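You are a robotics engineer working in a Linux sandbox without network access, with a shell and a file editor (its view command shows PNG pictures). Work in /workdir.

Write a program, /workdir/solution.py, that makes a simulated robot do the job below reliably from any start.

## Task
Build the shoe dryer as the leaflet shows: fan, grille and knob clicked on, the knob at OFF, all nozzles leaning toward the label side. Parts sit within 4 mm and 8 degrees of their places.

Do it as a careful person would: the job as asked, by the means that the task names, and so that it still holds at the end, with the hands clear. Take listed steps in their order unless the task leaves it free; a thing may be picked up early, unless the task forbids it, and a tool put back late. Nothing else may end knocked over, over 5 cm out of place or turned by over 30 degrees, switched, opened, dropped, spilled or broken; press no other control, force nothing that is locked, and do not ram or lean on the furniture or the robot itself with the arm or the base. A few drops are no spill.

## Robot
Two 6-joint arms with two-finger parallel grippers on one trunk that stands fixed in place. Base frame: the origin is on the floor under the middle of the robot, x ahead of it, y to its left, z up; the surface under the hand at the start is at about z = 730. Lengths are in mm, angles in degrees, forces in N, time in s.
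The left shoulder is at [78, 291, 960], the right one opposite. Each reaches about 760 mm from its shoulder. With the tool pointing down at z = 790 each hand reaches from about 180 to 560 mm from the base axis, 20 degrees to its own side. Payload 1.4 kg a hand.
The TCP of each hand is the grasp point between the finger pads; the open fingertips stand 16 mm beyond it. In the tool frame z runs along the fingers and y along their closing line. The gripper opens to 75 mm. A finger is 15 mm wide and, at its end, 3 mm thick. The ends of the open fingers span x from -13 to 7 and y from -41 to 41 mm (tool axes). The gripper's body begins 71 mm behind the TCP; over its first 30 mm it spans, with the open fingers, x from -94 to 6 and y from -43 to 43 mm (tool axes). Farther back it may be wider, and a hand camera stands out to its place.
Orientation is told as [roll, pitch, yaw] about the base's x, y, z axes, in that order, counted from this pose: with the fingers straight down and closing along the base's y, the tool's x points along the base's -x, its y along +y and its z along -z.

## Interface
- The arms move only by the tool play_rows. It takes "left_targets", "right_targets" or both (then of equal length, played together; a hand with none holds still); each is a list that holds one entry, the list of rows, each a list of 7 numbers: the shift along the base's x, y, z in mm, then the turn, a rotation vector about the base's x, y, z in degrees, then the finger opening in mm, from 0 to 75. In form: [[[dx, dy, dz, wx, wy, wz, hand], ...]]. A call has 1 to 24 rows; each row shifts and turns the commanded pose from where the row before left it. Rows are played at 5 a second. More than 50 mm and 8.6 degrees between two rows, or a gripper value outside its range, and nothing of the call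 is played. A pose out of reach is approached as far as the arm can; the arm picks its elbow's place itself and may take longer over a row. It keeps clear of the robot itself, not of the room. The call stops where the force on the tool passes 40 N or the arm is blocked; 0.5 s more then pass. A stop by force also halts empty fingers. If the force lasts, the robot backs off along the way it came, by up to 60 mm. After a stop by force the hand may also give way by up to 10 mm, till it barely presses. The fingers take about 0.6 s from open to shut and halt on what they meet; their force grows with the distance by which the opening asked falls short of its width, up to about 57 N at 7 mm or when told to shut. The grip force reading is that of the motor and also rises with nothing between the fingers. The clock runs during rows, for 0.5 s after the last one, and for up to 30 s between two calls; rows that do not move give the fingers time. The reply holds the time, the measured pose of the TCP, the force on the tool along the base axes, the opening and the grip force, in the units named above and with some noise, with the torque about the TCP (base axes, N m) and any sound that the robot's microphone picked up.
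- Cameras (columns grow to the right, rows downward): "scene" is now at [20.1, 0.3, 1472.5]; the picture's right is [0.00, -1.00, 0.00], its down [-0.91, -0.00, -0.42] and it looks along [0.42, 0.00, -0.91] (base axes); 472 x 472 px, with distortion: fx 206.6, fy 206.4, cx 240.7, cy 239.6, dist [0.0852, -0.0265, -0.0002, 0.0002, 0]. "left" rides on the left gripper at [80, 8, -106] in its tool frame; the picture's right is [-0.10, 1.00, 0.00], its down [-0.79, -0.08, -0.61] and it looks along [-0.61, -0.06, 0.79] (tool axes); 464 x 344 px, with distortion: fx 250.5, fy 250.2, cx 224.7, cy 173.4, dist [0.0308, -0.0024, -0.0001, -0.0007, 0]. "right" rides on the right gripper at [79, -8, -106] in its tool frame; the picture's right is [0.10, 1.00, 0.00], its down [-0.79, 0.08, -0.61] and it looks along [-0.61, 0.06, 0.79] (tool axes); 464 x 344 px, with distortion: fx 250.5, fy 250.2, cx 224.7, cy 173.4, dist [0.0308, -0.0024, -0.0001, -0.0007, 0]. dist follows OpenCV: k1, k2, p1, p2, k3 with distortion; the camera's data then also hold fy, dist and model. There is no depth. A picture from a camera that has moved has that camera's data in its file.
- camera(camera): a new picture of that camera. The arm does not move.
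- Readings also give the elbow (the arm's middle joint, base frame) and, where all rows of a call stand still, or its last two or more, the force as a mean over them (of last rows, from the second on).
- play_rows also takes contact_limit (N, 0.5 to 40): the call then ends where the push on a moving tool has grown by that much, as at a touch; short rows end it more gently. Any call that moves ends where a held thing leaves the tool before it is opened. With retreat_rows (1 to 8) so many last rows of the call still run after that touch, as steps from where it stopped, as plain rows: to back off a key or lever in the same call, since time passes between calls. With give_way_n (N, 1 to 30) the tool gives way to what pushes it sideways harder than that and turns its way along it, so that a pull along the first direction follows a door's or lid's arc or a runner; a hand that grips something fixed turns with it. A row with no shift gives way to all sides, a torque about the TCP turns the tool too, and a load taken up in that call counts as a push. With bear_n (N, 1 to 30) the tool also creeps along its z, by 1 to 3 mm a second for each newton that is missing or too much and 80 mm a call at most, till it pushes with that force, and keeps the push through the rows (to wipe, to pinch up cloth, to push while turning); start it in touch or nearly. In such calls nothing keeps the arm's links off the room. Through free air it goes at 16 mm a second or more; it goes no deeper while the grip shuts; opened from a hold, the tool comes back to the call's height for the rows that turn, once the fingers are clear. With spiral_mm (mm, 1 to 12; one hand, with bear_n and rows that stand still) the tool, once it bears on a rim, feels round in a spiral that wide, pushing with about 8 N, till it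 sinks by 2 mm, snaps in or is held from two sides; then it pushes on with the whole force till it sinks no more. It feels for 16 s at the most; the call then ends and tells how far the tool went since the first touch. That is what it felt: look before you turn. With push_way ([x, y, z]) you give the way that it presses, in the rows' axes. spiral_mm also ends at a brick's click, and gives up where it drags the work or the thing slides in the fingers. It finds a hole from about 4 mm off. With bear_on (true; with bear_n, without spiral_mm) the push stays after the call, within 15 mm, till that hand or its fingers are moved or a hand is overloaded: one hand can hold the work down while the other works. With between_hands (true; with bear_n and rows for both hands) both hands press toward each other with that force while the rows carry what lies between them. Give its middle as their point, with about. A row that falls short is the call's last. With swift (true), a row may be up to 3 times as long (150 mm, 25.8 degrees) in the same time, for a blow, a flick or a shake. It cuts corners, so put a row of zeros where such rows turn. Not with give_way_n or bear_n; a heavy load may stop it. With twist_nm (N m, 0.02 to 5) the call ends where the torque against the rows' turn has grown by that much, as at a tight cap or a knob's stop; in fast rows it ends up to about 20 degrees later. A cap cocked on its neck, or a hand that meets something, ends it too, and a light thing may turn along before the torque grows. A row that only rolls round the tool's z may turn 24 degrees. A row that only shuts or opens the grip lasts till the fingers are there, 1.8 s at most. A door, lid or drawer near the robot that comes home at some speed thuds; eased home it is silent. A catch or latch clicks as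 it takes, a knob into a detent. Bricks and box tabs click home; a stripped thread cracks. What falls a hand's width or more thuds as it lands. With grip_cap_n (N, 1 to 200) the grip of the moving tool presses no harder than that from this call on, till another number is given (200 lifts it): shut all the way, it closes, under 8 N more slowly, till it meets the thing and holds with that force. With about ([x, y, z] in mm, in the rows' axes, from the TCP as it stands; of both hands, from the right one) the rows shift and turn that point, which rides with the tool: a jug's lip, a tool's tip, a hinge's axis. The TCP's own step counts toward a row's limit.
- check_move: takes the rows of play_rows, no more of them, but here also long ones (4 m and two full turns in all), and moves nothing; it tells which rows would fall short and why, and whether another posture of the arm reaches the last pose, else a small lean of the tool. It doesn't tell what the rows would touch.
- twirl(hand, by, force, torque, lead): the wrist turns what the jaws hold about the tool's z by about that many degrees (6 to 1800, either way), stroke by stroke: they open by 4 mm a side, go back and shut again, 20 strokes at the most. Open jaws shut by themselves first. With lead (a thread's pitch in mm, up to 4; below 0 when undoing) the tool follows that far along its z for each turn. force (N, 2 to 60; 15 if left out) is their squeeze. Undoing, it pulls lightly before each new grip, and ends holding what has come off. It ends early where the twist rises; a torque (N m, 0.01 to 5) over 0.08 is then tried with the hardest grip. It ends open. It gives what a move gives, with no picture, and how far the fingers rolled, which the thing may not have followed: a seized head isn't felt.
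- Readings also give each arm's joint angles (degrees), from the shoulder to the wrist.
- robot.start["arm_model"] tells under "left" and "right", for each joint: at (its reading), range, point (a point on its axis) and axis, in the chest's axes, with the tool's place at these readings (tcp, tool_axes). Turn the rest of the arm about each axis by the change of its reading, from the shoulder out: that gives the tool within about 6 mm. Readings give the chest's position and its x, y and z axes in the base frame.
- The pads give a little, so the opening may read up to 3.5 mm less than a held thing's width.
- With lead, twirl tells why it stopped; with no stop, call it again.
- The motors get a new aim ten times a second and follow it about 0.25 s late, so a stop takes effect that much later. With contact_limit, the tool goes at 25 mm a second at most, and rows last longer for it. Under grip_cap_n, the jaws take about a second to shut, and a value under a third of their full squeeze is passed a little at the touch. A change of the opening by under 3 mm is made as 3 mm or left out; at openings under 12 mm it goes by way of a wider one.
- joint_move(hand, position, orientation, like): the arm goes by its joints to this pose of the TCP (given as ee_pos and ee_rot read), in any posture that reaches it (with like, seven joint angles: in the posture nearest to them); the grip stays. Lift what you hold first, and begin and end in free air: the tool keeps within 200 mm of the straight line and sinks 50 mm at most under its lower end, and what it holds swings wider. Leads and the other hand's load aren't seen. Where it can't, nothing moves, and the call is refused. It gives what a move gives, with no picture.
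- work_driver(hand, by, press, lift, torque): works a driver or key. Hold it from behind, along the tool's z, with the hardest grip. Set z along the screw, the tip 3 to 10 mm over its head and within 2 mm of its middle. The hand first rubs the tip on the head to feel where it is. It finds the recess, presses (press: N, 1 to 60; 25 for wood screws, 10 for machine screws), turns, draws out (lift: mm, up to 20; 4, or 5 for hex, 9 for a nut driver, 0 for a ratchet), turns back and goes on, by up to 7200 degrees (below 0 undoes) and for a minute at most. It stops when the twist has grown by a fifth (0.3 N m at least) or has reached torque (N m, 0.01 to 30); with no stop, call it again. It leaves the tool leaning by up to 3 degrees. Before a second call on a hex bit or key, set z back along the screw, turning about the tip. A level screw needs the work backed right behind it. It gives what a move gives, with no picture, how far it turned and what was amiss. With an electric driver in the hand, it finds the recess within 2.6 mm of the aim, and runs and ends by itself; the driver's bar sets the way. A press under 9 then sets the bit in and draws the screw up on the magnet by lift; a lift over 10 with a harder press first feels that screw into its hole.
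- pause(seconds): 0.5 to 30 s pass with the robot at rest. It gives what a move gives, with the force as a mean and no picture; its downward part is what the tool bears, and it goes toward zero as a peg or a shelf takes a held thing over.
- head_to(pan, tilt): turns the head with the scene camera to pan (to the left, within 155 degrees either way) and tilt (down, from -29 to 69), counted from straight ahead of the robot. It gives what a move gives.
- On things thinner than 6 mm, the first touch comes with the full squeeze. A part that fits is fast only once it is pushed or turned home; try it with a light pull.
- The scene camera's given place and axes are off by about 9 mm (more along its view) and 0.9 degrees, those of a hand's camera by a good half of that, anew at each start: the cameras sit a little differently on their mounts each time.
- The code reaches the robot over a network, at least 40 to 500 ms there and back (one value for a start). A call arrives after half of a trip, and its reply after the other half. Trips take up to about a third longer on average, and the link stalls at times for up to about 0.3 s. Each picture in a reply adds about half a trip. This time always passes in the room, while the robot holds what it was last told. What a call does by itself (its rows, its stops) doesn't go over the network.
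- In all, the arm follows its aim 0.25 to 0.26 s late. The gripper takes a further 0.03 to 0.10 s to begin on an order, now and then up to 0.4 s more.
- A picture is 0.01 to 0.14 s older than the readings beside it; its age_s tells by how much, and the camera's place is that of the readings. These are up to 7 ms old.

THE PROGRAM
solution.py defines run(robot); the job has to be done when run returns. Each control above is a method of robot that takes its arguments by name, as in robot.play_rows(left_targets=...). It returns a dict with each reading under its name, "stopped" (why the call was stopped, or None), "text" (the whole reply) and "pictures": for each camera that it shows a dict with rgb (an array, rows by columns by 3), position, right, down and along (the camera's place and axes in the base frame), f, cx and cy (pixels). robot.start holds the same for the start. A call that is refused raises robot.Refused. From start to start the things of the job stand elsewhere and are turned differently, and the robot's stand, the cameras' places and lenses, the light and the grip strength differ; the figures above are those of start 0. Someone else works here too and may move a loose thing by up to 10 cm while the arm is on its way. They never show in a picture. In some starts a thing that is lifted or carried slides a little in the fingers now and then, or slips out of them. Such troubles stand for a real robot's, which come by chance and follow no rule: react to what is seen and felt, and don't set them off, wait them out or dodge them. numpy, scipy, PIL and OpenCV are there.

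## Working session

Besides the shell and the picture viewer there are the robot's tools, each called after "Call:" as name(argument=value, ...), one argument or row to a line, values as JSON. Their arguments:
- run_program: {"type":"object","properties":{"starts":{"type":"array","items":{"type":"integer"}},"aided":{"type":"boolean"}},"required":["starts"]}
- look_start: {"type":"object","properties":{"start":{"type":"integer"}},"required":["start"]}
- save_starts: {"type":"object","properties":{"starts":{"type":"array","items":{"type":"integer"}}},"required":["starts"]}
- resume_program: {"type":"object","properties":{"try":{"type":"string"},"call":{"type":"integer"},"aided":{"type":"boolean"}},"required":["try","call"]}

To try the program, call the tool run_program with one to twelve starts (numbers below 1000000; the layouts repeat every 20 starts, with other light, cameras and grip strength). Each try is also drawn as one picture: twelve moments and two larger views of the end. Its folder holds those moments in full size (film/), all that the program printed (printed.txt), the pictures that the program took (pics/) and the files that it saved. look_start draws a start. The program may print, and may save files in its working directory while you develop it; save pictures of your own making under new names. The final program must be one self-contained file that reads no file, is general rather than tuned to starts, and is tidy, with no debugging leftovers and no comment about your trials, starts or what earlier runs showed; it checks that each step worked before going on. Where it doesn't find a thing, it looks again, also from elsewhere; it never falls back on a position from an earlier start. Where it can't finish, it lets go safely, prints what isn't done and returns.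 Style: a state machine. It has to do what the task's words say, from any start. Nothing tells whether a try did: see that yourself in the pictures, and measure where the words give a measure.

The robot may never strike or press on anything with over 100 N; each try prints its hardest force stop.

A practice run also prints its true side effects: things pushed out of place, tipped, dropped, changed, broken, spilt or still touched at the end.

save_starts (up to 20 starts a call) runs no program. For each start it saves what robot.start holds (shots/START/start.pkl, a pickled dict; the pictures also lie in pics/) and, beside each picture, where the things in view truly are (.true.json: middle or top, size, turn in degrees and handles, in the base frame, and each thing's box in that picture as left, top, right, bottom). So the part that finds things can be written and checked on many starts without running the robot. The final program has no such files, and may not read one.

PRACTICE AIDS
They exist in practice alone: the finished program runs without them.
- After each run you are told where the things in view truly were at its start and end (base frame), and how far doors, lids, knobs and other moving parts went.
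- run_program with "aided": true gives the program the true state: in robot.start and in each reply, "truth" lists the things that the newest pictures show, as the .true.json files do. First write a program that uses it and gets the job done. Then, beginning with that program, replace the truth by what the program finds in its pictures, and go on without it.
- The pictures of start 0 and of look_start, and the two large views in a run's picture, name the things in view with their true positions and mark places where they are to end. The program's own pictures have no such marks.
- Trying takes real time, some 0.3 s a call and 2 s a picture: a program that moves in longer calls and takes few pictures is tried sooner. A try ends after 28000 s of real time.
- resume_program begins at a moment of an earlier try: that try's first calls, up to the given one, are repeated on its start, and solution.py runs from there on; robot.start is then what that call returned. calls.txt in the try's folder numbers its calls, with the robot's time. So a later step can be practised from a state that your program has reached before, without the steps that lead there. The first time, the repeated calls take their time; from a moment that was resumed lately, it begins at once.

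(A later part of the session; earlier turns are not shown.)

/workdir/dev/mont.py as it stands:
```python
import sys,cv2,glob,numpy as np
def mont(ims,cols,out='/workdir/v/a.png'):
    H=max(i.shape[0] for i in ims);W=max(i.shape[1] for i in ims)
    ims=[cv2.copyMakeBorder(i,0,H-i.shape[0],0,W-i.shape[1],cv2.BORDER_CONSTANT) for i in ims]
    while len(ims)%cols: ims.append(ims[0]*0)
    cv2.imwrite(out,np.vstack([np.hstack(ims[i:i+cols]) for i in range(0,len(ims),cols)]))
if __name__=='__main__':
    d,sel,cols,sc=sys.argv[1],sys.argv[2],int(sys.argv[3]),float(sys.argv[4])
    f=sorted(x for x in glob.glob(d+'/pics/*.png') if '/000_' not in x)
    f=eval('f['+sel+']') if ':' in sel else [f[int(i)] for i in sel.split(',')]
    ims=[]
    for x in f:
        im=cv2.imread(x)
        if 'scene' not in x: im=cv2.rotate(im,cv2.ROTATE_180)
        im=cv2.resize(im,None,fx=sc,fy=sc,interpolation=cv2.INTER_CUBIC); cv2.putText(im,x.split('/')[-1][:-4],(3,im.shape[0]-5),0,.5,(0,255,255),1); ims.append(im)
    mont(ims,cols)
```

```bash
cd /workdir && cat src/k_hands.py
```

```text
# ---------------------------------------------------------------- handling parts

# Where to aim in successive tries, in mm along the camera's view and across it.
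SEARCH_PATTERN = [(0, 0), (1.7, 0), (-1.7, 0), (0, 1.6), (0, -1.6)]
# For the grille: the heading of its low side from the camera's view, and how far it is set off that way.
HOOKS = [(0, 1.8), (180, 1.8), (90, 1.8), (270, 1.8), (0, 2.8), (180, 2.8), (45, 1.0), (225, 1.0)]
HOOK_TILT = 6.5
# How far a part may have moved in the fingers, along and about the tool's axes.
STEADY = (0.45, 0.25, 0.45, 0.8, 1.3, 0.8)
JOLTED = (1.5, 0.4, 1.5, 2, 5, 2)


class Hands:
    """Picks parts up, puts them down and fits them."""

    def __init__(self, world, arms, eyes):
        self.world, self.rig, self.arms, self.eyes = world, world.rig, arms, eyes

    def _sight(self, arm, part, *doubt):
        picture = self.eyes.shoot(arm.side)
        self.eyes.learn(picture)
        if self.eyes.refit(picture, part, *doubt) is False:
            self.world.refuted.append((part.kind, part.T))
            part.lose()
            raise Setback(f"the {part.kind.name} is not where it was")
        return picture

    def pick(self, part, leg):
        arm = self.arms[leg.side]
        part.T = leg.source
        arm.set_opening(leg.width + leg.gap, grip_cap_n=float(leg.squeeze))
        arm.travel(part.T @ leg.grip @ BACK_OFF)
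        tilt = 5 if part.kind.nearest_rest(part.T)[1] > 3 else 1.5
        self.eyes.miss_parts(self._sight(arm, part, 3, 3, 1.2, tilt, tilt, 4))
        if part.T is None or any(other.T is None and other.last_seen is not None for other in self.world.parts):
            raise Setback("something has been moved")
        grip = part.kind.spun_like(part.T, leg.source, True) @ leg.grip
        try:
            arm.creep(grip @ pose(p=(0, 0, -34)), grip[:3, 2], within=1.5)
            arm.creep(grip @ pose(p=(0, 0, -1)), grip[:3, 2], stride=8, touch=4)
            self._sight(arm, part, 1.5, 1.5, 0.8, 1, 1, 1.5)
            print('    before', step_between(arm.tool, grip).round(1), file=LOG)  # DEV
            arm.set_opening(0, rows=6)
            print('    width', arm.width, round(leg.width, 1), step_between(arm.tool, grip).round(1), file=LOG)  # DEV
            if abs(arm.width + 1 - leg.width) > 4:
                part.lose()
                raise Setback(f"the fingers did not close on the {part.kind.name}")
        except Setback:
            arm.set_opening(leg.width + leg.gap, rows=4)
            arm.creep(arm.tool @ BACK_OFF, -grip[:3, 2], stride=10, within=3)
            raise
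        T = inv(arm.tool) @ part.T
        middle = move(inv(arm.tool) @ part.kind.spun_like(part.T, leg.source, True) @ leg.grip, (0, 0, 9))
        arm.held = Hold(arm.side, part, shifted(T, -middle * [0, 1, 0]), arm.width, leg.gap)
        rolls = abs(part.T[2, 2]) < 0.85 or leg.gap < PICK_GAP
        part.T = None
        arm.creep(shifted(arm.tool, LIFT * UP), UP, stride=7, within=3)
        self.check_hold(arm, 1.2, 0.4, 1.2, 2.5, 3, 2.5, spin=8.0 * rolls)
        arm.held.first = arm.held.T

    def check_hold(self, arm, *doubt, spin=0.0):
        """Makes sure by feel and sight that the part is still in the hand; returns the picture."""
        hold = arm.held
        if arm.width < 0.5 * hold.width:
            self._lose(arm)
            raise Setback(f"the {hold.part.kind.name} has slipped out")
        picture = self.eyes.see_hold(arm, *doubt, spin=spin)
        if picture is None:
            self.abandon(arm)
            raise Setback(f"the {hold.part.kind.name} cannot be made out in the fingers")
        return picture

    def _lose(self, arm):
        hold, arm.held = arm.held, None
        hold.part.last_seen = move(arm.tool @ hold.T, hold.part.kind.centre)
        hold.part.last_seen[2] = self.world.ground(hold.part.last_seen[None])[0] + 10
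        arm.set_opening(hold.width + 1 + RELEASE_GAP, rows=4)

    def abandon(self, arm):
        """Lowers a part that is badly held onto a free spot of the board till it touches, and lets go."""
        hold, world = arm.held, self.world
        centre, tilted = move(hold.T, hold.part.kind.centre), pose(arm.tool[:3, :3])
        spots = free_spots(world, world.solids(), 20) + (hold.part.kind.radius + LIFT) * UP
        tools = (pose(p=spots)[:, None] @ SPINS @ tilted @ pose(p=-centre)).reshape(-1, 4, 4)
        room = np.minimum(*(self.rig.reach(arm.side, shifted(tools, -drop * UP))[1] for drop in (0, hold.part.kind.radius + LIFT)))
        tools = tools[room > 3]
        gaps = world.clearance(arm.side, shifted(tools, -LIFT * UP), arm.width, world.solids(["board"]), hold.spheres())
        for tool in tools[np.argsort(-gaps)][:8]:
            with contextlib.suppress(NoWay):
                arm.travel(tool)
                break
        arm.creep(shifted(arm.tool, -220 * UP), touch=220, within=3)
        self._lose(arm)
        arm.creep(shifted(arm.tool @ BACK_OFF, LIFT * UP), UP, within=3)

    def _within_reach(self, arm, goal):
        """Refuses a tool pose that the arm cannot take freely with its present grip."""
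        gap = self.world.clearance(arm.side, goal[None], arm.width + RELEASE_GAP, self.world.solids())[0]
        if self.rig.reach(arm.side, goal)[1] < 0.5 or gap < -2.5:
            raise Setback("the part has shifted too far in the fingers")

    def release(self, arm, gap=RELEASE_GAP):
        """Lets go and backs off; the part is then taken to lie where it was held."""
        hold, tool = arm.held, arm.tool
        hold.part.T, arm.held = tool @ hold.T, None
        arm.set_opening(hold.width + 1 + gap, rows=4)
        arm.creep(tool @ BACK_OFF, -tool[:3, 2], within=3)
        return hold.part

    def put_down(self, arm, target):
        """Sets the held part down on the board; a nozzle that is to stand comes down on its heel."""
        hold = arm.held
        top_heavy = hold.part.kind.colour == "orange" and target[2, 2] > 0.99
        target = target @ pose(rx(-2.5 * top_heavy))
        arm.travel(shifted(target, LIFT * UP) @ inv(hold.T))
        self.eyes.learn(self.check_hold(arm, *STEADY), more=[self._held_screen(arm)])
        goal, point = hold.part.kind.spun_like(target, arm.tool @ hold.T) @ inv(hold.T), move(hold.T, hold.part.kind.centre)
        self._within_reach(arm, goal)
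        arm.creep(shifted(goal, 9 * UP), point=point, within=1.5)
        plunge = Plunge(arm, goal, point)
        plunge.steer(6)
        plunge.sink(4)
        if top_heavy:
            self._settle(arm, plunge)
        else:
            plunge.push(1.5)
        part = self.release(arm, hold.gap)
        part.T = self.world.grounded(part.kind, part.kind.nearest_rest(part.T)[0])
        self._sight(arm, part, 3, 3, 1.5, 4, 4, 4)

    @staticmethod
    def _settle(arm, plunge):
        """Lets a top-heavy part come to stand flat, by sliding loosened fingers some way down it."""
        plunge.push(3)
        touch, load = plunge.height, 3
        arm.set_opening(0, rows=4, grip_cap_n=1.5)
        print('      loosened', arm.width, arm.reply[arm.side + '_finger_force'], plunge.offset.round(1), file=LOG)  # DEV
        while load < 12 and plunge.height > touch - 6:
            before = plunge.height
            if plunge.order(before - 2, -load * UP):
                break
            load += 1.5 * (plunge.height > before - 1)
        plunge.push(1)
        arm.held.T = inv(arm.tool) @ shifted(arm.tool @ arm.held.T, (touch - plunge.height) * UP)

    def _held_screen(self, arm):
        return arm.held.part.kind.meshes[0], inv(self.rig.mount[arm.side]) @ arm.held.T

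    def _seen_goal(self, arm, seat, twin, picture):
        """The tool's pose at which the held part is home, as one picture of its hand shows the seat."""
        base, screen, back = self.rig.place("base"), self._held_screen(arm), inv(picture.T)
        views = [(picture, back, [screen, *self.eyes.screens(picture, ["base", "board"])], 0.01)]
        fit = Fit(views, FIXTURES["base"].meshes, base, spread_in_room(base, seat.T[:3, 3], 2, 2, 2, 0.7, 0.7, 0.7))
        print('    seen', fit.count, round(fit.quality, 2), step_between(base @ seat.T, fit.T @ seat.T).round(1), file=LOG)  # DEV
        base = fit.T if fit.quality > 0.45 and fit.count > 30 else base
        home, items = base @ seat.T @ twin, []
        if seat.kind.colour == "orange":
            tube, mouth = seat.under.part, move(home, SPIGOT * UP)
            upright, views = base @ tube.fitted, [(picture, back, [screen, *self.eyes.screens(picture, [tube])], 0.01)]
            fit = Fit(views, tube.kind.meshes, upright, spread_in_room(upright, tube.kind.centre, 1.2, 1.2, 0.6, 1, 1, 1))
            print('    tube', fit.count, round(fit.quality, 2), (move(fit.T @ inv(upright), mouth) - mouth).round(1), file=LOG)  # DEV
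            items = [(tube.kind.meshes, back @ fit.T)]  # DEV
            if fit.quality > 0.4:
                home = shifted(home, move(fit.T @ inv(upright), mouth) - mouth)
        show(picture, [(seat.kind.meshes, screen[1]), (FIXTURES["base"].meshes, back @ base), *items], 'hover')  # DEV
        return seat.kind.spun_like(home, arm.tool @ arm.held.T) @ inv(arm.held.T)

    def _hover(self, arm, seat, twin):
        """Brings the held part over its seat, seeing both anew on the way; returns the tool's pose at which it is home."""
        for _ in range(4):
            picture, point = self.check_hold(arm, *STEADY), arm.held.T[:3, 3]
            screen = self._held_screen(arm)
            if self.eyes.learn(picture, ["base"], [screen])["base"] is False:
                self.rig.loosen("base", 6)
                if self.eyes.learn(picture, ["base"], [screen])["base"] is False:
                    raise Setback("the base is not where it was")
            print('    base', getattr(picture, 'notes', None), file=LOG)  # DEV
            self.eyes.miss_parts(picture, [screen], loose=False)
            if not seat.ready:
                raise Setback(f"the {seat.under.kind.name} has left its seat")
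            goal = self._seen_goal(arm, seat, twin, picture)
            self._within_reach(arm, goal)
            offset = move(arm.tool, point) - move(goal, point)
            if norm(offset * LEVEL) < 7 and norm(step_between(goal, arm.tool)[3:]) < 4:
                break
            arm.creep(shifted(goal, max(offset[2] - 4, seat.depth + 10) * UP), point=point, within=2)
        return goal

    def _approach(self, arm, seat, twin, goal, entry, over):
        """Lowers the part, set to an entry pose beside its goal, till it touches. Some way over each catch, pictures correct its line."""
        point, first = arm.held.T[:3, 3], seat.catches[0] + over
        arm.creep(shifted(entry, max(first + 4, seat.depth + 7) * UP), point=point, stride=8, within=1.2)
        plunge, aside = Plunge(arm, entry, point), move(entry, point) - move(goal, point)
        for catch in seat.catches:
            for _ in range(5):
                plunge.steer(catch + over)
                seen = self._seen_goal(arm, seat, twin, self.eyes.shoot(arm.side))
                plunge.shift_goal(move(seen, point) + aside - move(plunge.goal, point))
                print('    servo', plunge.offset.round(1), file=LOG)  # DEV
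                if norm(plunge.offset * LEVEL) < 0.7:
                    break
        plunge.sink(seat.catches[-1] + over - 1.5)
        return plunge

    def _enter(self, arm, seat, twin, goal, aside):
        """Lowers the part straight into its seat; if it rests on the rim, stirs it, and turns an oval one to and fro."""
        plunge = self._approach(arm, seat, twin, goal, shifted(goal, aside), 4.5)
        plunge.push(3)
        plunge.push(5)
        for sideways in (0, 1.0, 1.4):
            if plunge.height > seat.inside and not plunge.clicked:
                plunge.centre()
                if sideways:
                    plunge.stir(sideways)
                plunge.push(5)
        for turn in (5, -10, 15, -20) if len(seat.kind.alike) < len(SPINS) else ():
            if seat.inside < plunge.height < seat.catches[-1] - 1.5 and norm(plunge.offset * LEVEL) < 3.5:
                plunge.turn_goal(turn)
                plunge.push(7)
        return plunge

    @staticmethod
    def _tilted(arm, goal, way, offset):
        """The tool's pose at which a cap is set off along a way, with that side low."""
        middle = move(goal, arm.held.T[:3, 3])
        return pose(rotm(np.cross(UP, way) * HOOK_TILT), middle + offset * way) @ pose(p=-middle) @ goal

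    def _hook(self, arm, seat, twin, goal, way, offset):
        """Tilts a cap, hooks its low side over the rim, draws it against the rim and levels it."""
        tilted = self._tilted(arm, goal, way, offset)
        plunge = self._approach(arm, seat, twin, goal, tilted, 7)
        goal = shifted(goal, (plunge.goal - tilted)[:3, 3])
        plunge.goal = shifted(plunge.goal, -offset * way)
        plunge.push(2, -3 * way)
        plunge.push(3, -4 * way)
        plunge.goal = shifted(goal, plunge.offset * LEVEL - plunge.trim)
        plunge.push(3, -2.5 * way)
        plunge.push(5)
        return plunge

    @staticmethod
    def _press_home(seat, plunge, slack):
        """Pushes on a part that has found its way in; tells whether it has clicked, or else come down to within the slack."""
        height = plunge.height
        if height > seat.inside and not plunge.clicked:
            return False
        for load in range(9, 34, 4) if seat.clicks else () if seat.kind is FILTER else (8, 11, 14, 18):
            if plunge.clicked or plunge.push(load) or plunge.arm.force[2] > 33:
                break
            height = plunge.height + 0.14 * (load - 5)
            if not seat.clicks and height < 1.5 and load > 10:
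                break
        return plunge.clicked if seat.clicks else height < min(slack, seat.inside + 0.7)

    def insert(self, arm, seat, target):
        """Fits the held part into its seat and lets go of it."""
        twin, slack = inv(self.rig.place("base") @ seat.T) @ target, 3.5
        arm.travel(shifted(target, (seat.depth + LIFT) * UP) @ inv(arm.held.T))
        goal = self._hover(arm, seat, twin)
        for first, second in HOOKS if seat.kind is GRILLE else SEARCH_PATTERN:
            view = rz(heading(goal[:3, :3] @ (arm.held.T - self.rig.mount[arm.side])[:3, 3]))
            if seat.kind is GRILLE:
                way = view @ rz(first)[:, 0]
                if self.rig.reach(arm.side, shifted(self._tilted(arm, goal, way, second), np.outer((0, 25), UP)))[1].min() < 0.5:
                    continue
                plunge = self._hook(arm, seat, twin, goal, way, second)
            else:
                plunge = self._enter(arm, seat, twin, goal, view @ (first, second, 0))
            home = self._press_home(seat, plunge, slack)
            print('   try', (first, second), home, plunge.offset.round(1), plunge.load)  # DEV
            slack += 3.5 * (plunge.height < seat.inside)
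            plunge.ease()
            self.rig.loosen("base", 0.7)
            if home or not plunge.rise(seat.depth + (16 if seat.kind is GRILLE else 8)):
                seat.pressed, seat.clicked = True, seat.clicks and plunge.clicked
                return self.release(arm)
            goal = self._hover(arm, seat, twin)
        arm.creep(shifted(arm.tool, 15 * UP), UP, within=3)
        raise Setback(f"the {seat.kind.name} does not go in")
```

```bash
cd /workdir && cat src/d_vision.py && sed -n 1,97p src/i_eyes.py
```

```text
# ---------------------------------------------------------------- pictures and shape fitting

VENT_SLOT = cv2.getStructuringElement(cv2.MORPH_ELLIPSE, (9, 9))


def ramp(value, low, high):
    return np.clip((value - low) / (high - low), 0, 1)


def behind_box(corners, eye, points):
    """Which points a box, square to the axes, hides from an eye."""
    rays = np.where(abs(points - eye) < 1e-6, 1e-6, points - eye)
    first, second = (corners.min(0) - eye) / rays, (corners.max(0) - eye) / rays
    return np.maximum(np.minimum(first, second).max(-1), 0) < np.minimum(np.maximum(first, second).min(-1), 1)


class Picture:
    """One camera picture with its lens model, its pose T and the pixels that the robot covers."""

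    def __init__(self, camera, data, opening=None):
        self.camera, self.opening = camera, opening
        self.raw = np.asarray(data["rgb"])[..., :3]
        self.image = cv2.GaussianBlur(self.raw.astype(np.float32), (0, 0), 0.7)
        self.height, self.width = self.raw.shape[:2]
        self.focal = np.array([data["f"], data.get("fy", data["f"])], float)
        self.middle = np.array([data["cx"], data["cy"]], float)
        self.lens = np.array(data.get("dist", np.zeros(5)), float)
        u, _, v = np.linalg.svd(np.c_[data["right"], data["down"], data["along"]])
        self.told = self.T = pose(u @ v, data["position"])
        self.blind = np.zeros((self.height, self.width), np.uint8)
        self.tones, self.bright, self.joints = {}, None, None

    def pixel(self, points):
        """Projects points given in the camera's frame."""
        flat = points[..., :2] / np.maximum(points[..., 2:], 1.0)
        x, y = flat[..., 0], flat[..., 1]
        k1, k2, p1, p2 = self.lens[:4]
        r = np.minimum(x * x + y * y, 2.6)
        gain = 1 + k1 * r + k2 * r * r
        bent = np.stack([x * gain + 2 * p1 * x * y + p2 * (r + 2 * x * x),
                         y * gain + p1 * (r + 2 * y * y) + 2 * p2 * x * y], -1)
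        return bent * self.focal + self.middle

    def project(self, points):
        return self.pixel(move(inv(self.T), points))

    def on_level(self, uv, z):
        """Where the rays through pixels meet the level plane at height z."""
        uv = np.asarray(uv, float)
        ray = np.concatenate([(uv - self.middle) / self.focal, np.ones(uv.shape[:-1] + (1,))], -1) * 100
        for _ in range(6):
            ray[..., :2] += (uv - self.pixel(ray)) / self.focal * 90
        ray = ray @ self.T[:3, :3].T
        return self.T[:3, 3] + ray * ((z - self.T[2, 3]) / np.minimum(ray[..., 2:], -1.0))

    @staticmethod
    def sample(image, uv):
        return cv2.remap(image, uv.astype(np.float32), None, cv2.INTER_LINEAR, borderMode=cv2.BORDER_REPLICATE)

    def sees(self, uv, border=2):
        inside = ((uv > border) & (uv < [self.width - 1 - border, self.height - 1 - border])).all(-1)
        index = np.round(uv * inside[..., None]).astype(int)
        return inside & (self.blind[index[..., 1], index[..., 0]] == 0)

    def cover(self, T, pieces, grow=0):
        """Mask of convex pieces whose frame has the pose T in the camera."""
        mask = np.zeros_like(self.blind)
        for piece in pieces:
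            points = move(T, piece)
            points = points[points[:, 2] > 5]
            if len(points) > 2:
                uv = np.clip(self.pixel(points), -4000, 4000)
                cv2.fillConvexPoly(mask, cv2.convexHull(np.round(uv * 8).astype(np.int32)), 1, shift=3)
        return cv2.dilate(mask, np.ones((2 * grow + 1,) * 2, np.uint8)) if grow else mask

    def cover_box(self, corners, z):
        """Mask of the pixels in which a box, square to the room's axes, hides the level plane at height z."""
        uv = np.moveaxis(np.mgrid[1.5:self.height:4, 1.5:self.width:4][::-1], 0, -1)
        hidden = behind_box(corners, self.T[:3, 3], self.on_level(uv, z)).astype(np.uint8)
        return cv2.dilate(cv2.resize(hidden, (self.width, self.height), interpolation=cv2.INTER_NEAREST), np.ones((7, 7), np.uint8))

    def cover_beads(self, centres, radii):
        """Mask of spheres in the room."""
        mask, centres = np.zeros_like(self.blind), move(inv(self.T), centres)
        for centre, radius in zip(centres, radii):
            if centre[2] > radius / 2 and norm(centre[:2]) < 1.7 * centre[2] + 2 * radius:
                rim = unit(oval(1, 1, 0, count=12) @ turn_onto(UP, centre).T) * radius + centre
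                mask |= self.cover(np.eye(4), [rim])
        return mask

    def white_at(self, points):
        """The colour of the brighter pixels among those that show these points."""
        uv = self.project(points)
        colours = self.sample(self.image, uv[None])[0][self.sees(uv)]
        return np.median(colours[colours[:, 1] >= np.percentile(colours[:, 1], 60)], 0)

    def shade(self, white):
        """Works out how much each pixel is like each colour of the job."""
        light = np.log((self.image + 4) / (white + 4)).astype(np.float32)
        red, blue = light[..., 0] - light[..., 1], light[..., 2] - light[..., 1]
        bright, warm = np.exp(light[..., 1]), red - blue
        tint = warm * ramp(bright, 0.02, 0.33)
        neutral, orange = ramp(tint, 0.25, 0.08) * ramp(tint, -0.55, -0.3), ramp(red, 0.36, 0.56)
        self.bright = bright
        if self.camera in SIDE:
            orange = cv2.morphologyEx(orange, cv2.MORPH_CLOSE, VENT_SLOT)
        self.tones = {"white": neutral * ramp(bright, 0.45, 0.75), "dark": neutral * ramp(bright, 0.95, 0.65),
                      "orange": orange, "blue": ramp(warm, -0.3, -0.7),
                      "wood": ramp(-blue - red, -0.02, 0.1) * ramp(warm, 0.2, 0.35) * (1 - orange)}

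    def find_edges(self, uv, normals, rim, reach, colour):
        """Offset along each normal to the likeliest edge, and that edge's strength."""
        offsets = np.arange(-np.ceil(reach) - 2, np.ceil(reach) + 2.1, 0.5)
        line = uv[:, None] + normals[:, None] * offsets[:, None]
        along = (normals[:, ::-1] * [1, -1])[:, None]
        colours = sum(self.sample(self.image, line + k * along) for k in (-1, 0, 1)) / 3
        slope = norm(colours[:, 2:] - colours[:, :-2])
        before, here, after = slope[:, 2:-4], slope[:, 3:-3], slope[:, 4:-2]
        offsets = offsets[4:-4]
        score = (here >= before) & (here > after) & self.sees(line[:, 4:-4])
        score = score * np.sqrt(here) * np.exp(-0.5 * (offsets / (0.6 * reach)) ** 2)
        fitting = np.ones_like(score)
        if colour in self.tones:
            tone = self.sample(self.tones[colour], line)
            fitting = np.where(rim[:, None], ramp(tone[:, :-8] - tone[:, 8:], -0.1, 0.3), 1)
        rows, best = np.arange(len(uv)), (score * fitting).argmax(1)
        before, here, after = before[rows, best], here[rows, best], after[rows, best]
        offset = offsets[best] + 0.25 * (before - after) / np.minimum(before - 2 * here + after, -1e-3)
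        return offset, here * fitting[rows, best] * (score[rows, best] > 0)


class Match:
    """The edges of meshes, posed at T in a picture's camera, paired with edges of the picture.

    A rough match also uses the edges that a mesh only sketches.
    """

    def __init__(self, picture, meshes, T, reach, others=(), select=None, spacing=3.0, rough=False):
        self.picture = picture
        eye, rows = inv(T)[:3, 3], []
        for mesh in meshes:
            points, normals, rim = mesh.outline(eye, spacing / picture.focal[0])
            in_camera = move(T, points)
            uv = picture.pixel(in_camera)
            use = picture.sees(uv) & (in_camera[:, 2] > 20)
            if mesh.true_at is not None and not rough:
                use &= mesh.true_at(points)
            if select is not None:
                use &= select(points, rim)
            for other, place in [*others, *((m, T) for m in meshes if m is not mesh)]:
                back = inv(place)
                use[use] = ~other.hides(back[:3, 3], move(back, in_camera[use]))
            self.last = mesh.last[0][use], mesh.last[1][use]  # DEV
            if use.any():
                uv, rim = uv[use], rim[use]
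                across = unit(picture.pixel(move(T, points[use] + 0.3 * normals[use])) - uv)
                offset, strength = picture.find_edges(uv, across, rim, reach, mesh.colour)
                rows.append(np.c_[points[use], across, uv + across * offset[:, None], ramp(strength, 3, 13), rim])
        table = np.vstack(rows) if rows else np.zeros((0, 9))
        self.points, self.across, self.found = table[:, :3], table[:, 3:5], table[:, 5:7]
        self.weight, self.rim = table[:, 7], table[:, 8] > 0

    def miss(self, T, swell=0.0):
        """Pixels by which the edges lie beyond the picture's, with the silhouette swollen by so many."""
        return dot(self.across, self.picture.pixel(move(T, self.points)) - self.found) + swell * self.rim

    def slopes(self, T):
        """How each miss changes with a small twist of the meshes' frame."""
        points = move(T, self.points)
        pull = self.across * self.picture.focal / points[:, 2:]
        pull = np.c_[pull, -dot(pull, points[:, :2]) / points[:, 2]] @ T[:3, :3]
        return np.c_[pull, np.radians(np.cross(self.points, pull))]

    def hits(self, T, swell=0.0):
        """How well each silhouette point lies on an edge of the picture."""
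        return (ramp(self.weight, 0, 0.3) * (abs(self.miss(T, swell)) < 1))[self.rim]

    def merits(self, T, swell, mesh):
        """For each point, how far it speaks for the pose or against it, and its share among points that crowd together.

        A point on an edge speaks for it. One off an edge speaks against it, the more so where the
        outer silhouette has the wrong colour inside, or the mesh's own colour outside.
        """
        if not len(self.points):
            return np.zeros(0), np.zeros(0)
        uv, eye = self.picture.pixel(move(T, self.points)), inv(T)[:3, 3]
        beside = np.c_[self.across, np.zeros(len(uv))] @ T[:3, :3] * norm(self.points - eye)[:, None] * 2.5 / self.picture.focal[0]
        outer = self.rim & ~mesh.hides(eye, eye + 3 * (self.points + beside - eye))
        inside, outside = self.picture.sample(self.picture.tones[mesh.colour], uv + np.multiply.outer((-2.5, 2.5), self.across))
        hits = ramp(self.weight, 0, 0.3) * ramp(abs(self.miss(T, swell)), 1.3, 0.6)
        against = np.where(outer, 0.5 + 1.2 * (1 - inside) + 0.7 * outside * (mesh.colour != "dark"), 0.3)
        return hits - (1 - hits) * against, 1 / np.exp(-0.5 * (norm(uv[:, None] - uv) / 1.2) ** 2).sum(1)


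def scant(picture, meshes, T):
    """Whether so few true edges of meshes show that the sketched ones must help."""
    return Match(picture, meshes, T, 2).rim.sum() < 20


class Fit:
    """Refines the pose of meshes against the edges of one or more views.

    A view is (picture, pose of the outer frame in its camera, other meshes posed in that camera,
    slack), where slack is how far that camera's place may be off. Blur may also swell or shrink
    each silhouette a little. The doubt is a covariance of twists of the meshes' own frame about
    the prior pose.
    """

    SWELL = 0.4

    def __init__(self, views, meshes, start, doubt, reaches=(6, 4, 3, 2, 2), prior=None, **options):
        self.T, prior = start, start if prior is None else prior
        stiffness = np.linalg.inv(doubt)
        slips = np.zeros((len(views), 4))
        for reach in reaches:
            matches = [Match(picture, meshes, shifted(frame @ self.T, slip[:3]), reach, others, **options)
                       for (picture, frame, others, _), slip in zip(views, slips)]
            for sharpen in (3, 5, 8):
                self._improve(views, matches, slips, max(0.4, reach / sharpen), prior, stiffness)
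        self.matches = [(match, shifted(view[1] @ self.T, slip[:3]), slip[3]) for view, match, slip in zip(views, matches, slips)]
        self.hits = np.concatenate([match.hits(T, swell) for match, T, swell in self.matches])
        self.count, self.quality = len(self.hits), self.hits.sum() / max(len(self.hits), 1)
        self.doubt = np.linalg.inv(self.information + stiffness)

    def merit(self, mesh):
        """How many edge points of a mesh speak for the pose more than against it, and how many there are."""
        merits, shares = np.hstack([match.merits(T, swell, mesh) for match, T, swell in self.matches])
        return merits @ shares, shares.sum()

    def _improve(self, views, matches, slips, sigma, prior, stiffness):
        self.information, gradient, couplings = np.zeros((6, 6)), np.zeros(6), []
        for (_, frame, _, slack), match, slip in zip(views, matches, slips):
            T, tight = shifted(frame @ self.T, slip[:3]), np.array([slack, slack, slack, self.SWELL]) ** -2
            miss, slopes = match.miss(T, slip[3]), match.slopes(T)
            weight = match.weight / (1 + (miss / sigma) ** 2) ** 1.5 / (2 * sigma) ** 2
            slopes = np.c_[slopes, slopes[:, :3] @ T[:3, :3].T, match.rim]
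            H, g = slopes.T @ (slopes * weight[:, None]), slopes.T @ (weight * miss)
            give = np.linalg.inv(H[6:, 6:] + np.diag(tight))
            own = give @ (g[6:] + slip * tight)
            self.information += H[:6, :6] - H[:6, 6:] @ give @ H[6:, :6]
            gradient += g[:6] - H[:6, 6:] @ own
            couplings.append((own, give @ H[6:, :6]))
        step = -np.linalg.solve(self.information + stiffness, gradient + stiffness @ untwist(inv(prior) @ self.T))
        self.T = self.T @ twist(step)
        for slip, (own, coupling) in zip(slips, couplings):
            slip -= own + coupling @ step


def spread(*sigmas):
    return np.diag(np.array(sigmas, float) ** 2)


def spread_about(point, *sigmas):
    """Covariance of twists whose turns go about a point."""
    lever = np.eye(6)
    lever[:3, 3:] = np.radians(np.cross(point, np.eye(3)).T)
    return lever @ spread(*sigmas) @ lever.T


def spread_in_room(T, point, *sigmas):
    """Covariance of twists of a frame at T, from shifts and turns about a point along the outer axes."""
    turn, lever = np.kron(np.eye(2), T[:3, :3].T), np.eye(6)
    lever[:3, 3:] = np.radians(np.cross(point, np.eye(3)).T)
    return lever @ turn @ spread(*sigmas) @ turn.T @ lever.T


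def outline_scores(picture, meshes, T, poses, blur=2.5):
    """For poses near T: how steeply each mesh's colour falls off across its silhouette."""
    scores = []
    for mesh in meshes:
        points, normals, rim = mesh.outline(inv(T)[:3, 3], 7 / picture.focal[0])
        use = rim & (move(T, points)[:, 2] > 20)
        points, normals = points[use], normals[use]
        if len(points):
            across = unit(picture.pixel(move(T, points + 0.3 * normals)) - picture.pixel(move(T, points)))
            tone = cv2.GaussianBlur(picture.tones[mesh.colour], (0, 0), blur)
            slope = np.dstack([cv2.Sobel(tone, cv2.CV_32F, 1, 0), cv2.Sobel(tone, cv2.CV_32F, 0, 1)]) * blur / 8
            slope[picture.blind > 0] = 0
            found = cv2.remap(slope, picture.pixel(move(poses, points)).astype(np.float32), None, cv2.INTER_LINEAR)
            scores.append(np.tanh(-dot(found, across) / 0.12).sum(1))
    return sum(scores, np.zeros(len(poses)))


def search_pose(picture, meshes, T, doubt, rng, rounds=3, count=1500):
    """The pose about T, within the doubt, whose silhouette suits the picture best."""
    best, scale = np.zeros((1, 6)), 1.0
    for _ in range(rounds):
        noise = rng.multivariate_normal(np.zeros(6), doubt, count, method="eigh")
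        tries = np.vstack([best, best[rng.integers(len(best), size=count)] + scale * noise])
        scores = outline_scores(picture, meshes, T, T @ twist(tries), 1.5 + 2.5 * scale)
        best, scale = tries[np.argsort(-scores)[:12]], scale * 0.4
    return T @ twist(best[0])
# ---------------------------------------------------------------- looking


class Eyes:
    """Takes pictures, masks the robot in them, and keeps the calibration up to date from them."""

    def __init__(self, robot, world, arms, rng):
        self.robot, self.world, self.rig, self.arms, self.rng = robot, world, world.rig, arms, rng
        self.white = {}

    def shoot(self, camera):
        picture = Picture(camera, self.robot.camera(camera=camera)["pictures"][camera])
        picture.postures = {side: arm.joints for side, arm in self.arms.items() if side != camera}
        if camera in SIDE:
            picture.opening = self.arms[camera].width
            picture.joints = inverse(camera, picture.told @ inv(self.rig.told_mount[camera]))
        self.prepare(picture)
        return picture

    def prepare(self, picture):
        """Gives a picture its best known pose, its mask and its tones."""
        picture.T = self.rig.camera(picture)
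        blind = picture.cover_box(TRUNK.verts + 3 * np.sign(TRUNK.verts - TRUNK.verts.mean(0)), self.rig.level)
        for side, q in picture.postures.items():
            hand = move(self.rig.tool(side, q), [(-30, y, z) for y in (-35, 35) for z in (-15, -70)] + [(-44, 0, -150), (70, 0, -112)])
            blind |= picture.cover_beads(*self.rig.links(side, q)) | picture.cover_beads(hand, np.full(len(hand), 60))
        if picture.camera in SIDE:
            blind |= picture.cover(inv(self.rig.mount[picture.camera]), gripper_pieces(picture.opening), grow=3)
        picture.blind = blind
        if picture.camera in self.white:
            picture.shade(self.white[picture.camera])

    def balance(self, picture):
        """Takes a camera's white from the top of the base."""
        top = box(np.arange(-110, 111, 10), np.arange(-60, 61, 10), [BASE_TOP])
        self.white[picture.camera] = picture.white_at(move(self.rig.place("base"), top))
        picture.shade(self.white[picture.camera])

    def screens(self, picture, skip=()):
        """The meshes that can hide things in a picture, posed in its camera."""
        back = inv(picture.T)
        found = [(FIXTURES[name].meshes[0], back @ self.rig.place(name)) for name in ("base", "board") if name not in skip]
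        return found + [(part.kind.meshes[0], back @ part.T) for part in self.world.parts
                        if part.T is not None and part not in skip]

    def learn(self, picture, names=("base", "board"), more=()):
        """Updates the calibration from the fixtures in a picture; tells for each whether it fitted."""
        self.rig.drift(picture)
        results = {}
        for name in names:
            results[name] = self.rig.observe(picture, name, [*self.screens(picture, [name]), *more], self.rng)
            picture.T = self.rig.camera(picture)
            self.world.carry_fitted()
            if results[name] is not None: picture.notes = getattr(picture, 'notes', []) + [(results[name], *self.rig.note)]  # DEV
        return results

    def fit_loose(self, kind, T, pictures, resting=True):
        """Fits a part near T, as a rule at rest on the ground, to the nearest pictures that show it; returns how well, and its pose."""
        views = []
        for picture in sorted(pictures, key=lambda picture: norm(picture.T[:3, 3] - T[:3, 3])):
            screens = self.screens(picture)
            if len(views) < 5 and coverage(picture, kind, T, screens)[0] > 0.45:
                views.append((picture, inv(picture.T), screens, 0.8))
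        if not views:
            return 0.0, T
        fit = Fit(views, kind.meshes, T, spread_in_room(T, kind.centre, 6, 6, 4, 10, 10, 12), rough=True)
        rest, askew = kind.nearest_rest(fit.T)
        rest = self.world.grounded(kind, rest)
        if askew < 12 and abs(rest[2, 3] - fit.T[2, 3]) < 6:
            flat = Fit(views, kind.meshes, rest, spread_in_room(rest, kind.centre, 3, 3, 0.8, 0.5, 0.5, 6), (3, 2, 2), rough=True)
            fit = flat if flat.quality > fit.quality - 0.05 else fit
        share = np.mean([coverage(picture, kind, fit.T, screens)[1] for picture, _, screens, _ in views])
        likely = self.world.likelihood(kind, fit.T) if resting else 1
        return fit.quality * ramp(share, 0.35, 0.75) * ramp(fit.count, 0, 50) * likely, fit.T

    def refit(self, picture, part, *doubt):
        """Fits a part anew where it should be, within shifts and turns along the room's axes.

        Tells whether it is there; None means that the picture does not show the place.
        """
        kind, screens, back = part.kind, self.screens(picture, [part]), inv(picture.T)
        if coverage(picture, kind, part.T, screens)[0] < 0.15:
            print('    refit hidden', kind.name, file=LOG)  # DEV
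            return None
        doubt, views = spread_in_room(part.T, kind.centre, *doubt), [(picture, back, screens, 0.01)]
        rough = scant(picture, kind.meshes, back @ part.T)
        fit = Fit(views, kind.meshes, part.T, doubt, rough=rough)
        if fit.quality < 0.65:
            start = picture.T @ search_pose(picture, kind.meshes, back @ part.T, 3 * doubt, self.rng)
            fit = max(fit, Fit(views, kind.meshes, start, 3 * doubt, prior=part.T, rough=rough), key=lambda fit: fit.quality)
        there = bool(fit.quality > (0.27 if kind is FAN else 0.4) and coverage(picture, kind, fit.T, screens)[1] > 0.55)
        print('    refit', kind.name, there, fit.count, round(fit.quality, 2), step_between(part.T, fit.T).round(1), round(fit.matches[0][2], 2), file=LOG)  # DEV
        show(picture, [(kind.meshes, back @ fit.T)], kind.name)  # DEV
        if there:
            part.T = with_line(fit.T, [picture])[0] if kind is KNOB else fit.T
        return there
```

```bash
cd /workdir && cat dev/t59.py; cat dev/b59.sh; cat dev/hp.py; for s in 22 26 37 30 31 33; do echo == $s; grep -n "hold \[" runs/044_start$s/log.txt | head -14; done
```

```text
from hp import *
import pickle,time
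class L:
    def write(s,t):
        if t.strip(): s.t=getattr(s,'t','')+t+' '
lib.LOG=L();J=Arm.joints
out={}
for run,n,c in pickle.load(open('holds.pkl','rb'))[int(sys.argv[1])::2]:
    Arm.joints=J
    job=lib.load(f'/workdir/runs/{run}/state{n}.pkl');arm=job.busy_arm;p=pic(job,run,c,arm.width);hold=arm.held;kind=hold.part.kind
    Arm.joints=property(lambda s,q=p.joints:q);job.eyes.shoot=lambda s:p
    H=hold.first=hold.T;pads=move(inv(H),(0,0,9));d=lambda A,T:step_between(A@pose(p=pads),T@pose(p=pads))
    lib.LOG.t='';t=time.time();r=job.eyes.see_hold(arm,*STEADY);T=hold.T;txt=lib.LOG.t;t=time.time()-t
    down=-arm.tool[2,:3]*(1,0,1);errs=[]
    for s,rot in ((3,0),(5.5,2),(9,-3)):
        hold.T=hold.first=shifted(pose(ry(rot),(0,0,9))@pose(p=(0,0,-9))@T,-s*down);job.eyes.see_hold(arm,*STEADY);errs.append(round(float(norm((arm.tool[:3,:3]@(hold.T[:3,3]-T[:3,3]))*(1,1,.4))),1))
    if norm(d(H,T))>1.5 or max(errs)>1.5 or r is None : print(run[-2:],n,kind.name,txt,'None' if r is None else '','synthetic',errs,round(t,1))
    out[run,n]=(H,T,0,0)
pickle.dump(out,open(f'holdbest{sys.argv[1]}.pkl','wb'))
(OMP_NUM_THREADS=1 python3 t59.py 0 > /tmp/o0.txt &  OMP_NUM_THREADS=1 python3 t59.py 1 > /tmp/o1.txt; wait); cat /tmp/o0.txt /tmp/o1.txt | sort -n -k1,1 -k2,2 | tr -s ' '
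from lib import *
import lib,json,glob,sys
from mont import mont
def files(run):
    fs=sorted(glob.glob(f'/workdir/runs/{run}/pics/*.png'),key=lambda f:int(f.split('/')[-1].split('_')[0]))
    calls=[int(l.split()[0]) for l in open(f'/workdir/runs/{run}/calls.txt') if 'camera' in l]
    return dict(zip(calls,fs[len(fs)-len(calls):]))
def pic(job,run,call,opening=75):
    f=files(run)[call];side=f[:-4].split('_')[-1];d=json.load(open(f[:-4]+'.json'));d['rgb']=cv2.imread(f)[...,::-1];p=Picture(side,d)
    p.postures={s:a.joints for s,a in job.arms.items() if s!=side};p.opening=opening
    if side in SIDE: p.joints=inverse(side,p.told@inv(job.rig.told_mount[side]))
    job.eyes.prepare(p);return p
def draw(p,items,crop=None,sc=2):
    im=(255*(p.raw[...,::-1]/255.)**.7).astype(np.uint8);im=cv2.resize(im,None,fx=sc,fy=sc,interpolation=cv2.INTER_CUBIC)
    for meshes,T,col in items:
        M=Match(p,meshes,T,2,spacing=3)
        for u in (p.pixel(move(T,M.points))+.5)*sc-.5: cv2.circle(im,(int(round(u[0])),int(round(u[1]))),1,col,-1)
    if p.camera!='scene': im=cv2.rotate(im,cv2.ROTATE_180)
    return im if crop is None else im[crop[1]*sc:crop[3]*sc,crop[0]*sc:crop[2]*sc]
== 22
39:    hold [(4, 39), (12, 38), (14, 36), (17, 38)] [-0.9  0.1  3.8 -0.5 -0.1 -0.1] -0.07
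43:    hold [(19, 47), (19, 46), (20, 46)] [-0.5  0.1  0.8 -0.5  0.1 -0.2] -0.06
110:    hold [(11, 46), (10, 47), (10, 48), (19, 54)] [ 0.   0.1 -0.2 -0.3  0.1 -0.1] 0.08
169:    hold [(12, 46), (12, 45), (8, 45), (16, 63)] [ 0.2 -0.  -0.4  0.  -0.2  0. ] 0.06
226:    hold [(24, 46), (24, 48), (16, 48)] [ 0.7  0.2 -1.  -0.9  0.1 -0.4] 0.42
307:    hold [(2, 45), (3, 45), (6, 54), (29, 78)] [-6.6 -0.1 -2.1 -1.6 22.9 -0.7] 0.01
312:    hold [(-14, 30), (-9, 25), (-1, 7), (1, 7)] [  4.2  -0.5   9.1   3.3 -23.1   1. ] 0.0
360:    hold [(26, 32), (27, 31)] [-0.7  0.2  0.  -0.8 -1.9  0.3] -0.24
364:    hold [(16, 32), (16, 32), (17, 31)] [-0.  -0.   0.1  0.1 -0.2 -0. ] -0.14
444:    hold [(50, 77), (52, 78)] [-1.8  0.  -2.6 -0.9 -0.7  0.1] -0.13
448:    hold [(66, 78), (67, 78)] [-0.1  0.  -0.1  0.3  1.5 -0.1] -0.04
483:    hold [(62, 76), (64, 78)] [-0.1 -0.  -0.   0.2  0.5 -0. ] 0.04
563:    hold [(26, 44), (26, 44), (27, 45)] [-0.9 -0.1  0.2  0.8  0.5  0. ] -0.24
568:    hold [(15, 44), (17, 45), (17, 45), (21, 43)] [-0.1 -0.1  0.2  0.1 -0.2 -0. ] -0.27
== 26
38:    hold [(1, 30), (2, 30), (8, 30), (17, 29)] [-3.7 -0.   2.6  0.9  2.2  1.8] -0.03
42:    hold [(7, 30), (7, 30), (6, 29), (8, 29)] [ 0.  -0.   0.1  0.1 -0.  -0. ] -0.05
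142:    hold [(-3, 30), (-2, 16), (-2, 31), (-1, 14)] [-0.  -0.  -0.   0.1  0.  -0. ] -0.01
188:    hold [(16, 27), (18, 29)] [-0.7 -0.  -0.5  0.3 -1.2 -0.2] -0.07
192:    hold [(5, 28), (5, 28), (5, 28), (10, 29)] [-0.2  0.  -0.3 -0.  -0.   0. ] -0.04
265:    hold [(64, 80), (64, 80)] [-0.5 -0.  -0.2 -0.2  1.   0.2] 0.06
269:    hold [(64, 79), (65, 80)] [-0.   0.   0.3  0.   0.7  0. ] 0.08
354:    hold [(76, 108), (76, 108)] [ 0.1  0.   0.3 -0.1 -0.1 -0. ] -0.11
358:    hold [(60, 108), (61, 108), (62, 108)] [-0.1 -0.   0.2 -0.  -0.5  0. ] -0.27
376:    hold [(22, 106), (23, 107), (23, 107), (23, 106)] [-0.6  0.   0.1  0.3  2.4 -0.1] -0.02
380:    hold [(46, 107), (47, 107), (47, 107)] [ 0.1 -0.1 -0.   0.1  0.3  0. ] 0.13
388:    hold [(41, 107), (41, 109), (41, 110), (40, 107)] [ 0.1 -0.  -0.1 -0.   0.1  0. ] 0.11
477:    hold [(31, 37), (31, 36)] [-0.2 -0.   0.6  0.  -0.1  0.1] -0.12
482:    hold [(30, 36), (30, 36)] [-0.  -0.1  0.1  0.1  0.  -0. ] -0.08
== 37
41:    hold [(23, 28), (22, 28)] [-0.9 -0.1 -0.8 -0.6 -0.5  0.2] -0.05
45:    hold [(12, 29), (13, 29), (14, 29)] [-0.1  0.  -0.  -0.2 -0.2  0.1] -0.12
91:    hold [(-1, 29), (0, 19), (3, 27), (10, 29)] [-4.1 -0.2  4.3  1.8 11.1  2.9] -0.05
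96:    hold [(2, 27), (2, 27), (-3, 28), (3, 17)] [-0.2  0.  -0.2 -0.1 -0.1  0.1] -0.01
140:    hold [(18, 29), (18, 29)] [-0.8 -0.1 -0.4 -0.2 -1.5  0. ] -0.17
144:    hold [(8, 28), (7, 28), (8, 28), (12, 29)] [-0.1 -0.  -0.   0.  -0.1 -0. ] -0.12
202:    hold [(-6, 28), (-4, 13), (-1, 28), (2, 28)] [ 0.1  0.   0.3 -0.1 -0.   0. ] -0.05
250:    hold [(25, 28)] [-0.7 -0.  -0.4 -0.1 -0.5 -0. ] -0.17
254:    hold [(19, 26), (21, 28)] [-0.2 -0.  -0.3  0.1 -0.3 -0. ] -0.12
374:    hold [(63, 76), (63, 76)] [-0.6  0.1 -0.4  0.1  0.2  0. ] -0.03
378:    hold [(56, 75), (56, 76)] [-0.   0.   0.4  0.1  0.3 -0. ] -0.06
468:    hold [(91, 98)] [-1.2  0.1 -0.4  0.2 -0.2  0.3] -0.25
472:    hold [(68, 97), (68, 97)] [-0.1 -0.   0.3  0.  -0.5  0.1] -0.29
541:    hold [(37, 37)] [-0.7 -0.2  0.5 -1.3 -0.5 -0.1] -0.4
== 30
40:    hold [(16, 29), (16, 29), (15, 28)] [-0.5 -0.1 -0.3  0.4 -0.9 -0.2] -0.1
44:    hold [(11, 29), (11, 29), (12, 28), (13, 30)] [-0.  -0.   0.1  0.1 -0.2 -0. ] -0.18
134:    hold [(62, 69)] [-0.2  0.1 -0.9  1.   1.  -0.2] 0.06
138:    hold [(63, 71)] [ 0.  -0.   0.1  0.1  0.4 -0. ] 0.08
196:    hold [(93, 96)] [ 0.   0.1 -0.5  0.7 -0.4  0.5] -0.14
200:    hold [(75, 97), (75, 98)] [-0.1 -0.   0.4 -0.3  0.1 -0. ] -0.26
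273:    hold [(34, 35)] [-0.5 -0.   0.3 -0.7 -0.9 -0. ] -0.25
278:    hold [(25, 34), (24, 34)] [-0.2 -0.   0.2  0.1 -0.1  0. ] -0.39
355:    hold [(31, 74), (31, 73), (34, 72)] [-0.  -0.1  0.2 -0.1 -1.4  0. ] -0.11
359:    hold [(36, 72), (39, 72), (40, 73)] [-0.1  0.  -0.1 -0.2 -0.2  0. ] 0.05
427:    hold [(59, 73), (59, 73)] [-0.4  0.  -1.3 -0.6 -1.4 -0.4] 0.22
431:    hold [(52, 73), (53, 74)] [ 0.  -0.  -0.   0.1 -0.1 -0. ] 0.02
501:    hold [(51, 61), (51, 61)] [ 0.5  0.1 -0.8 -1.  -0.4 -0.3] 0.01
505:    hold [(29, 60), (28, 60), (28, 61)] [-0.1  0.1  0.1  0.1  0.3 -0. ] -0.42
== 31
37:    hold [(14, 29), (15, 29), (16, 29)] [ 0.8  0.   0.8 -0.2 -0.1  0. ] 0.07
41:    hold [(21, 29), (21, 29)] [-0.   0.  -0.1 -0.   0.1  0. ] -0.01
126:    hold [(59, 77), (59, 77)] [ 1.   0.   0.4 -0.2 -0.8 -0.2] 0.2
130:    hold [(61, 76), (64, 76)] [-0.1 -0.1 -0.  -0.1  1.2  0. ] 0.21
190:    hold [(101, 104)] [ 1.2  0.3  0.6  0.4 -0.2  0. ] -0.03
194:    hold [(77, 103), (79, 104)] [ 0.1 -0.  -0.  -0.1 -0.4 -0. ] -0.08
238:    hold [(76, 104), (77, 104)] [ 0.   0.  -0.1 -0.1 -0.   0. ] -0.14
309:    hold [(37, 37)] [-0.4  0.1  0.3 -0.2 -0.2  0. ] -0.2
314:    hold [(31, 38), (31, 38)] [-0.1  0.   0.2 -0.1 -0.2  0. ] -0.26
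404:    hold [(83, 89)] [-0.3  0.2  0.2 -1.1  0.3  0.6] -0.41
408:    hold [(71, 89), (72, 89)] [ 0.1 -0.   0.1  0.1 -0.2 -0.1] 0.17
467:    hold [(98, 103)] [ 0.1  0.1  0.6 -0.5  0.1 -0. ] -0.15
471:    hold [(92, 103)] [ 0.  -0.   0.1 -0.1  0.   0. ] 0.03
546:    hold [(82, 88)] [-0.2  0.1  0.2  0.3  0.2  0.7] -0.33
== 33
51:    hold [(18, 27), (18, 27)] [-0.5 -0.  -0.3 -0.3 -1.4  0.2] -0.09
55:    hold [(21, 26), (21, 28)] [-0.1 -0.1 -0.   0.3 -0.6 -0.1] -0.25
123:    hold [(63, 70)] [-0.6  0.1 -0.5  0.7  1.1 -0. ] 0.06
127:    hold [(65, 68)] [-0.1  0.   0.  -0.1  0.2 -0. ] -0.12
193:    hold [(79, 97), (82, 99)] [-0.7 -0.2 -0.2 -0.4  0.3 -0.4] -0.16
197:    hold [(69, 99), (69, 99)] [-0.1  0.   0.5  0.3 -0.5 -0. ] -0.33
282:    hold [(36, 36)] [-0.8 -0.1 -0.4 -0.4 -0.4  0.1] -0.23
287:    hold [(27, 36), (27, 35)] [-0.1  0.   0.2 -0.   0.2 -0. ] -0.33
378:    hold [(43, 75), (106, 123)] [ 5.5 -0.2 10.5 -0.1 -1.  -0.1] 0.03
382:    hold [(33, 124), (85, 121)] [ 1.4  0.1  2.5 -0.  -1.7  0. ] -0.06
475:    hold [(60, 88), (63, 87)] [-0.7 -0.1 -0.3  0.4 -0.2 -0.4] -0.09
479:    hold [(51, 88), (51, 88), (54, 87)] [-0.   0.1 -0.  -0.  -0.1  0. ] -0.06
572:    hold [(37, 58), (36, 57)] [-0.5  0.1 -0.4  2.6  1.1 -1.9] 0.01
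576:    hold [(28, 58), (29, 58), (31, 55)] [ 0.   0.2  0.  -0.1  0.2  0. ] 0.02
```

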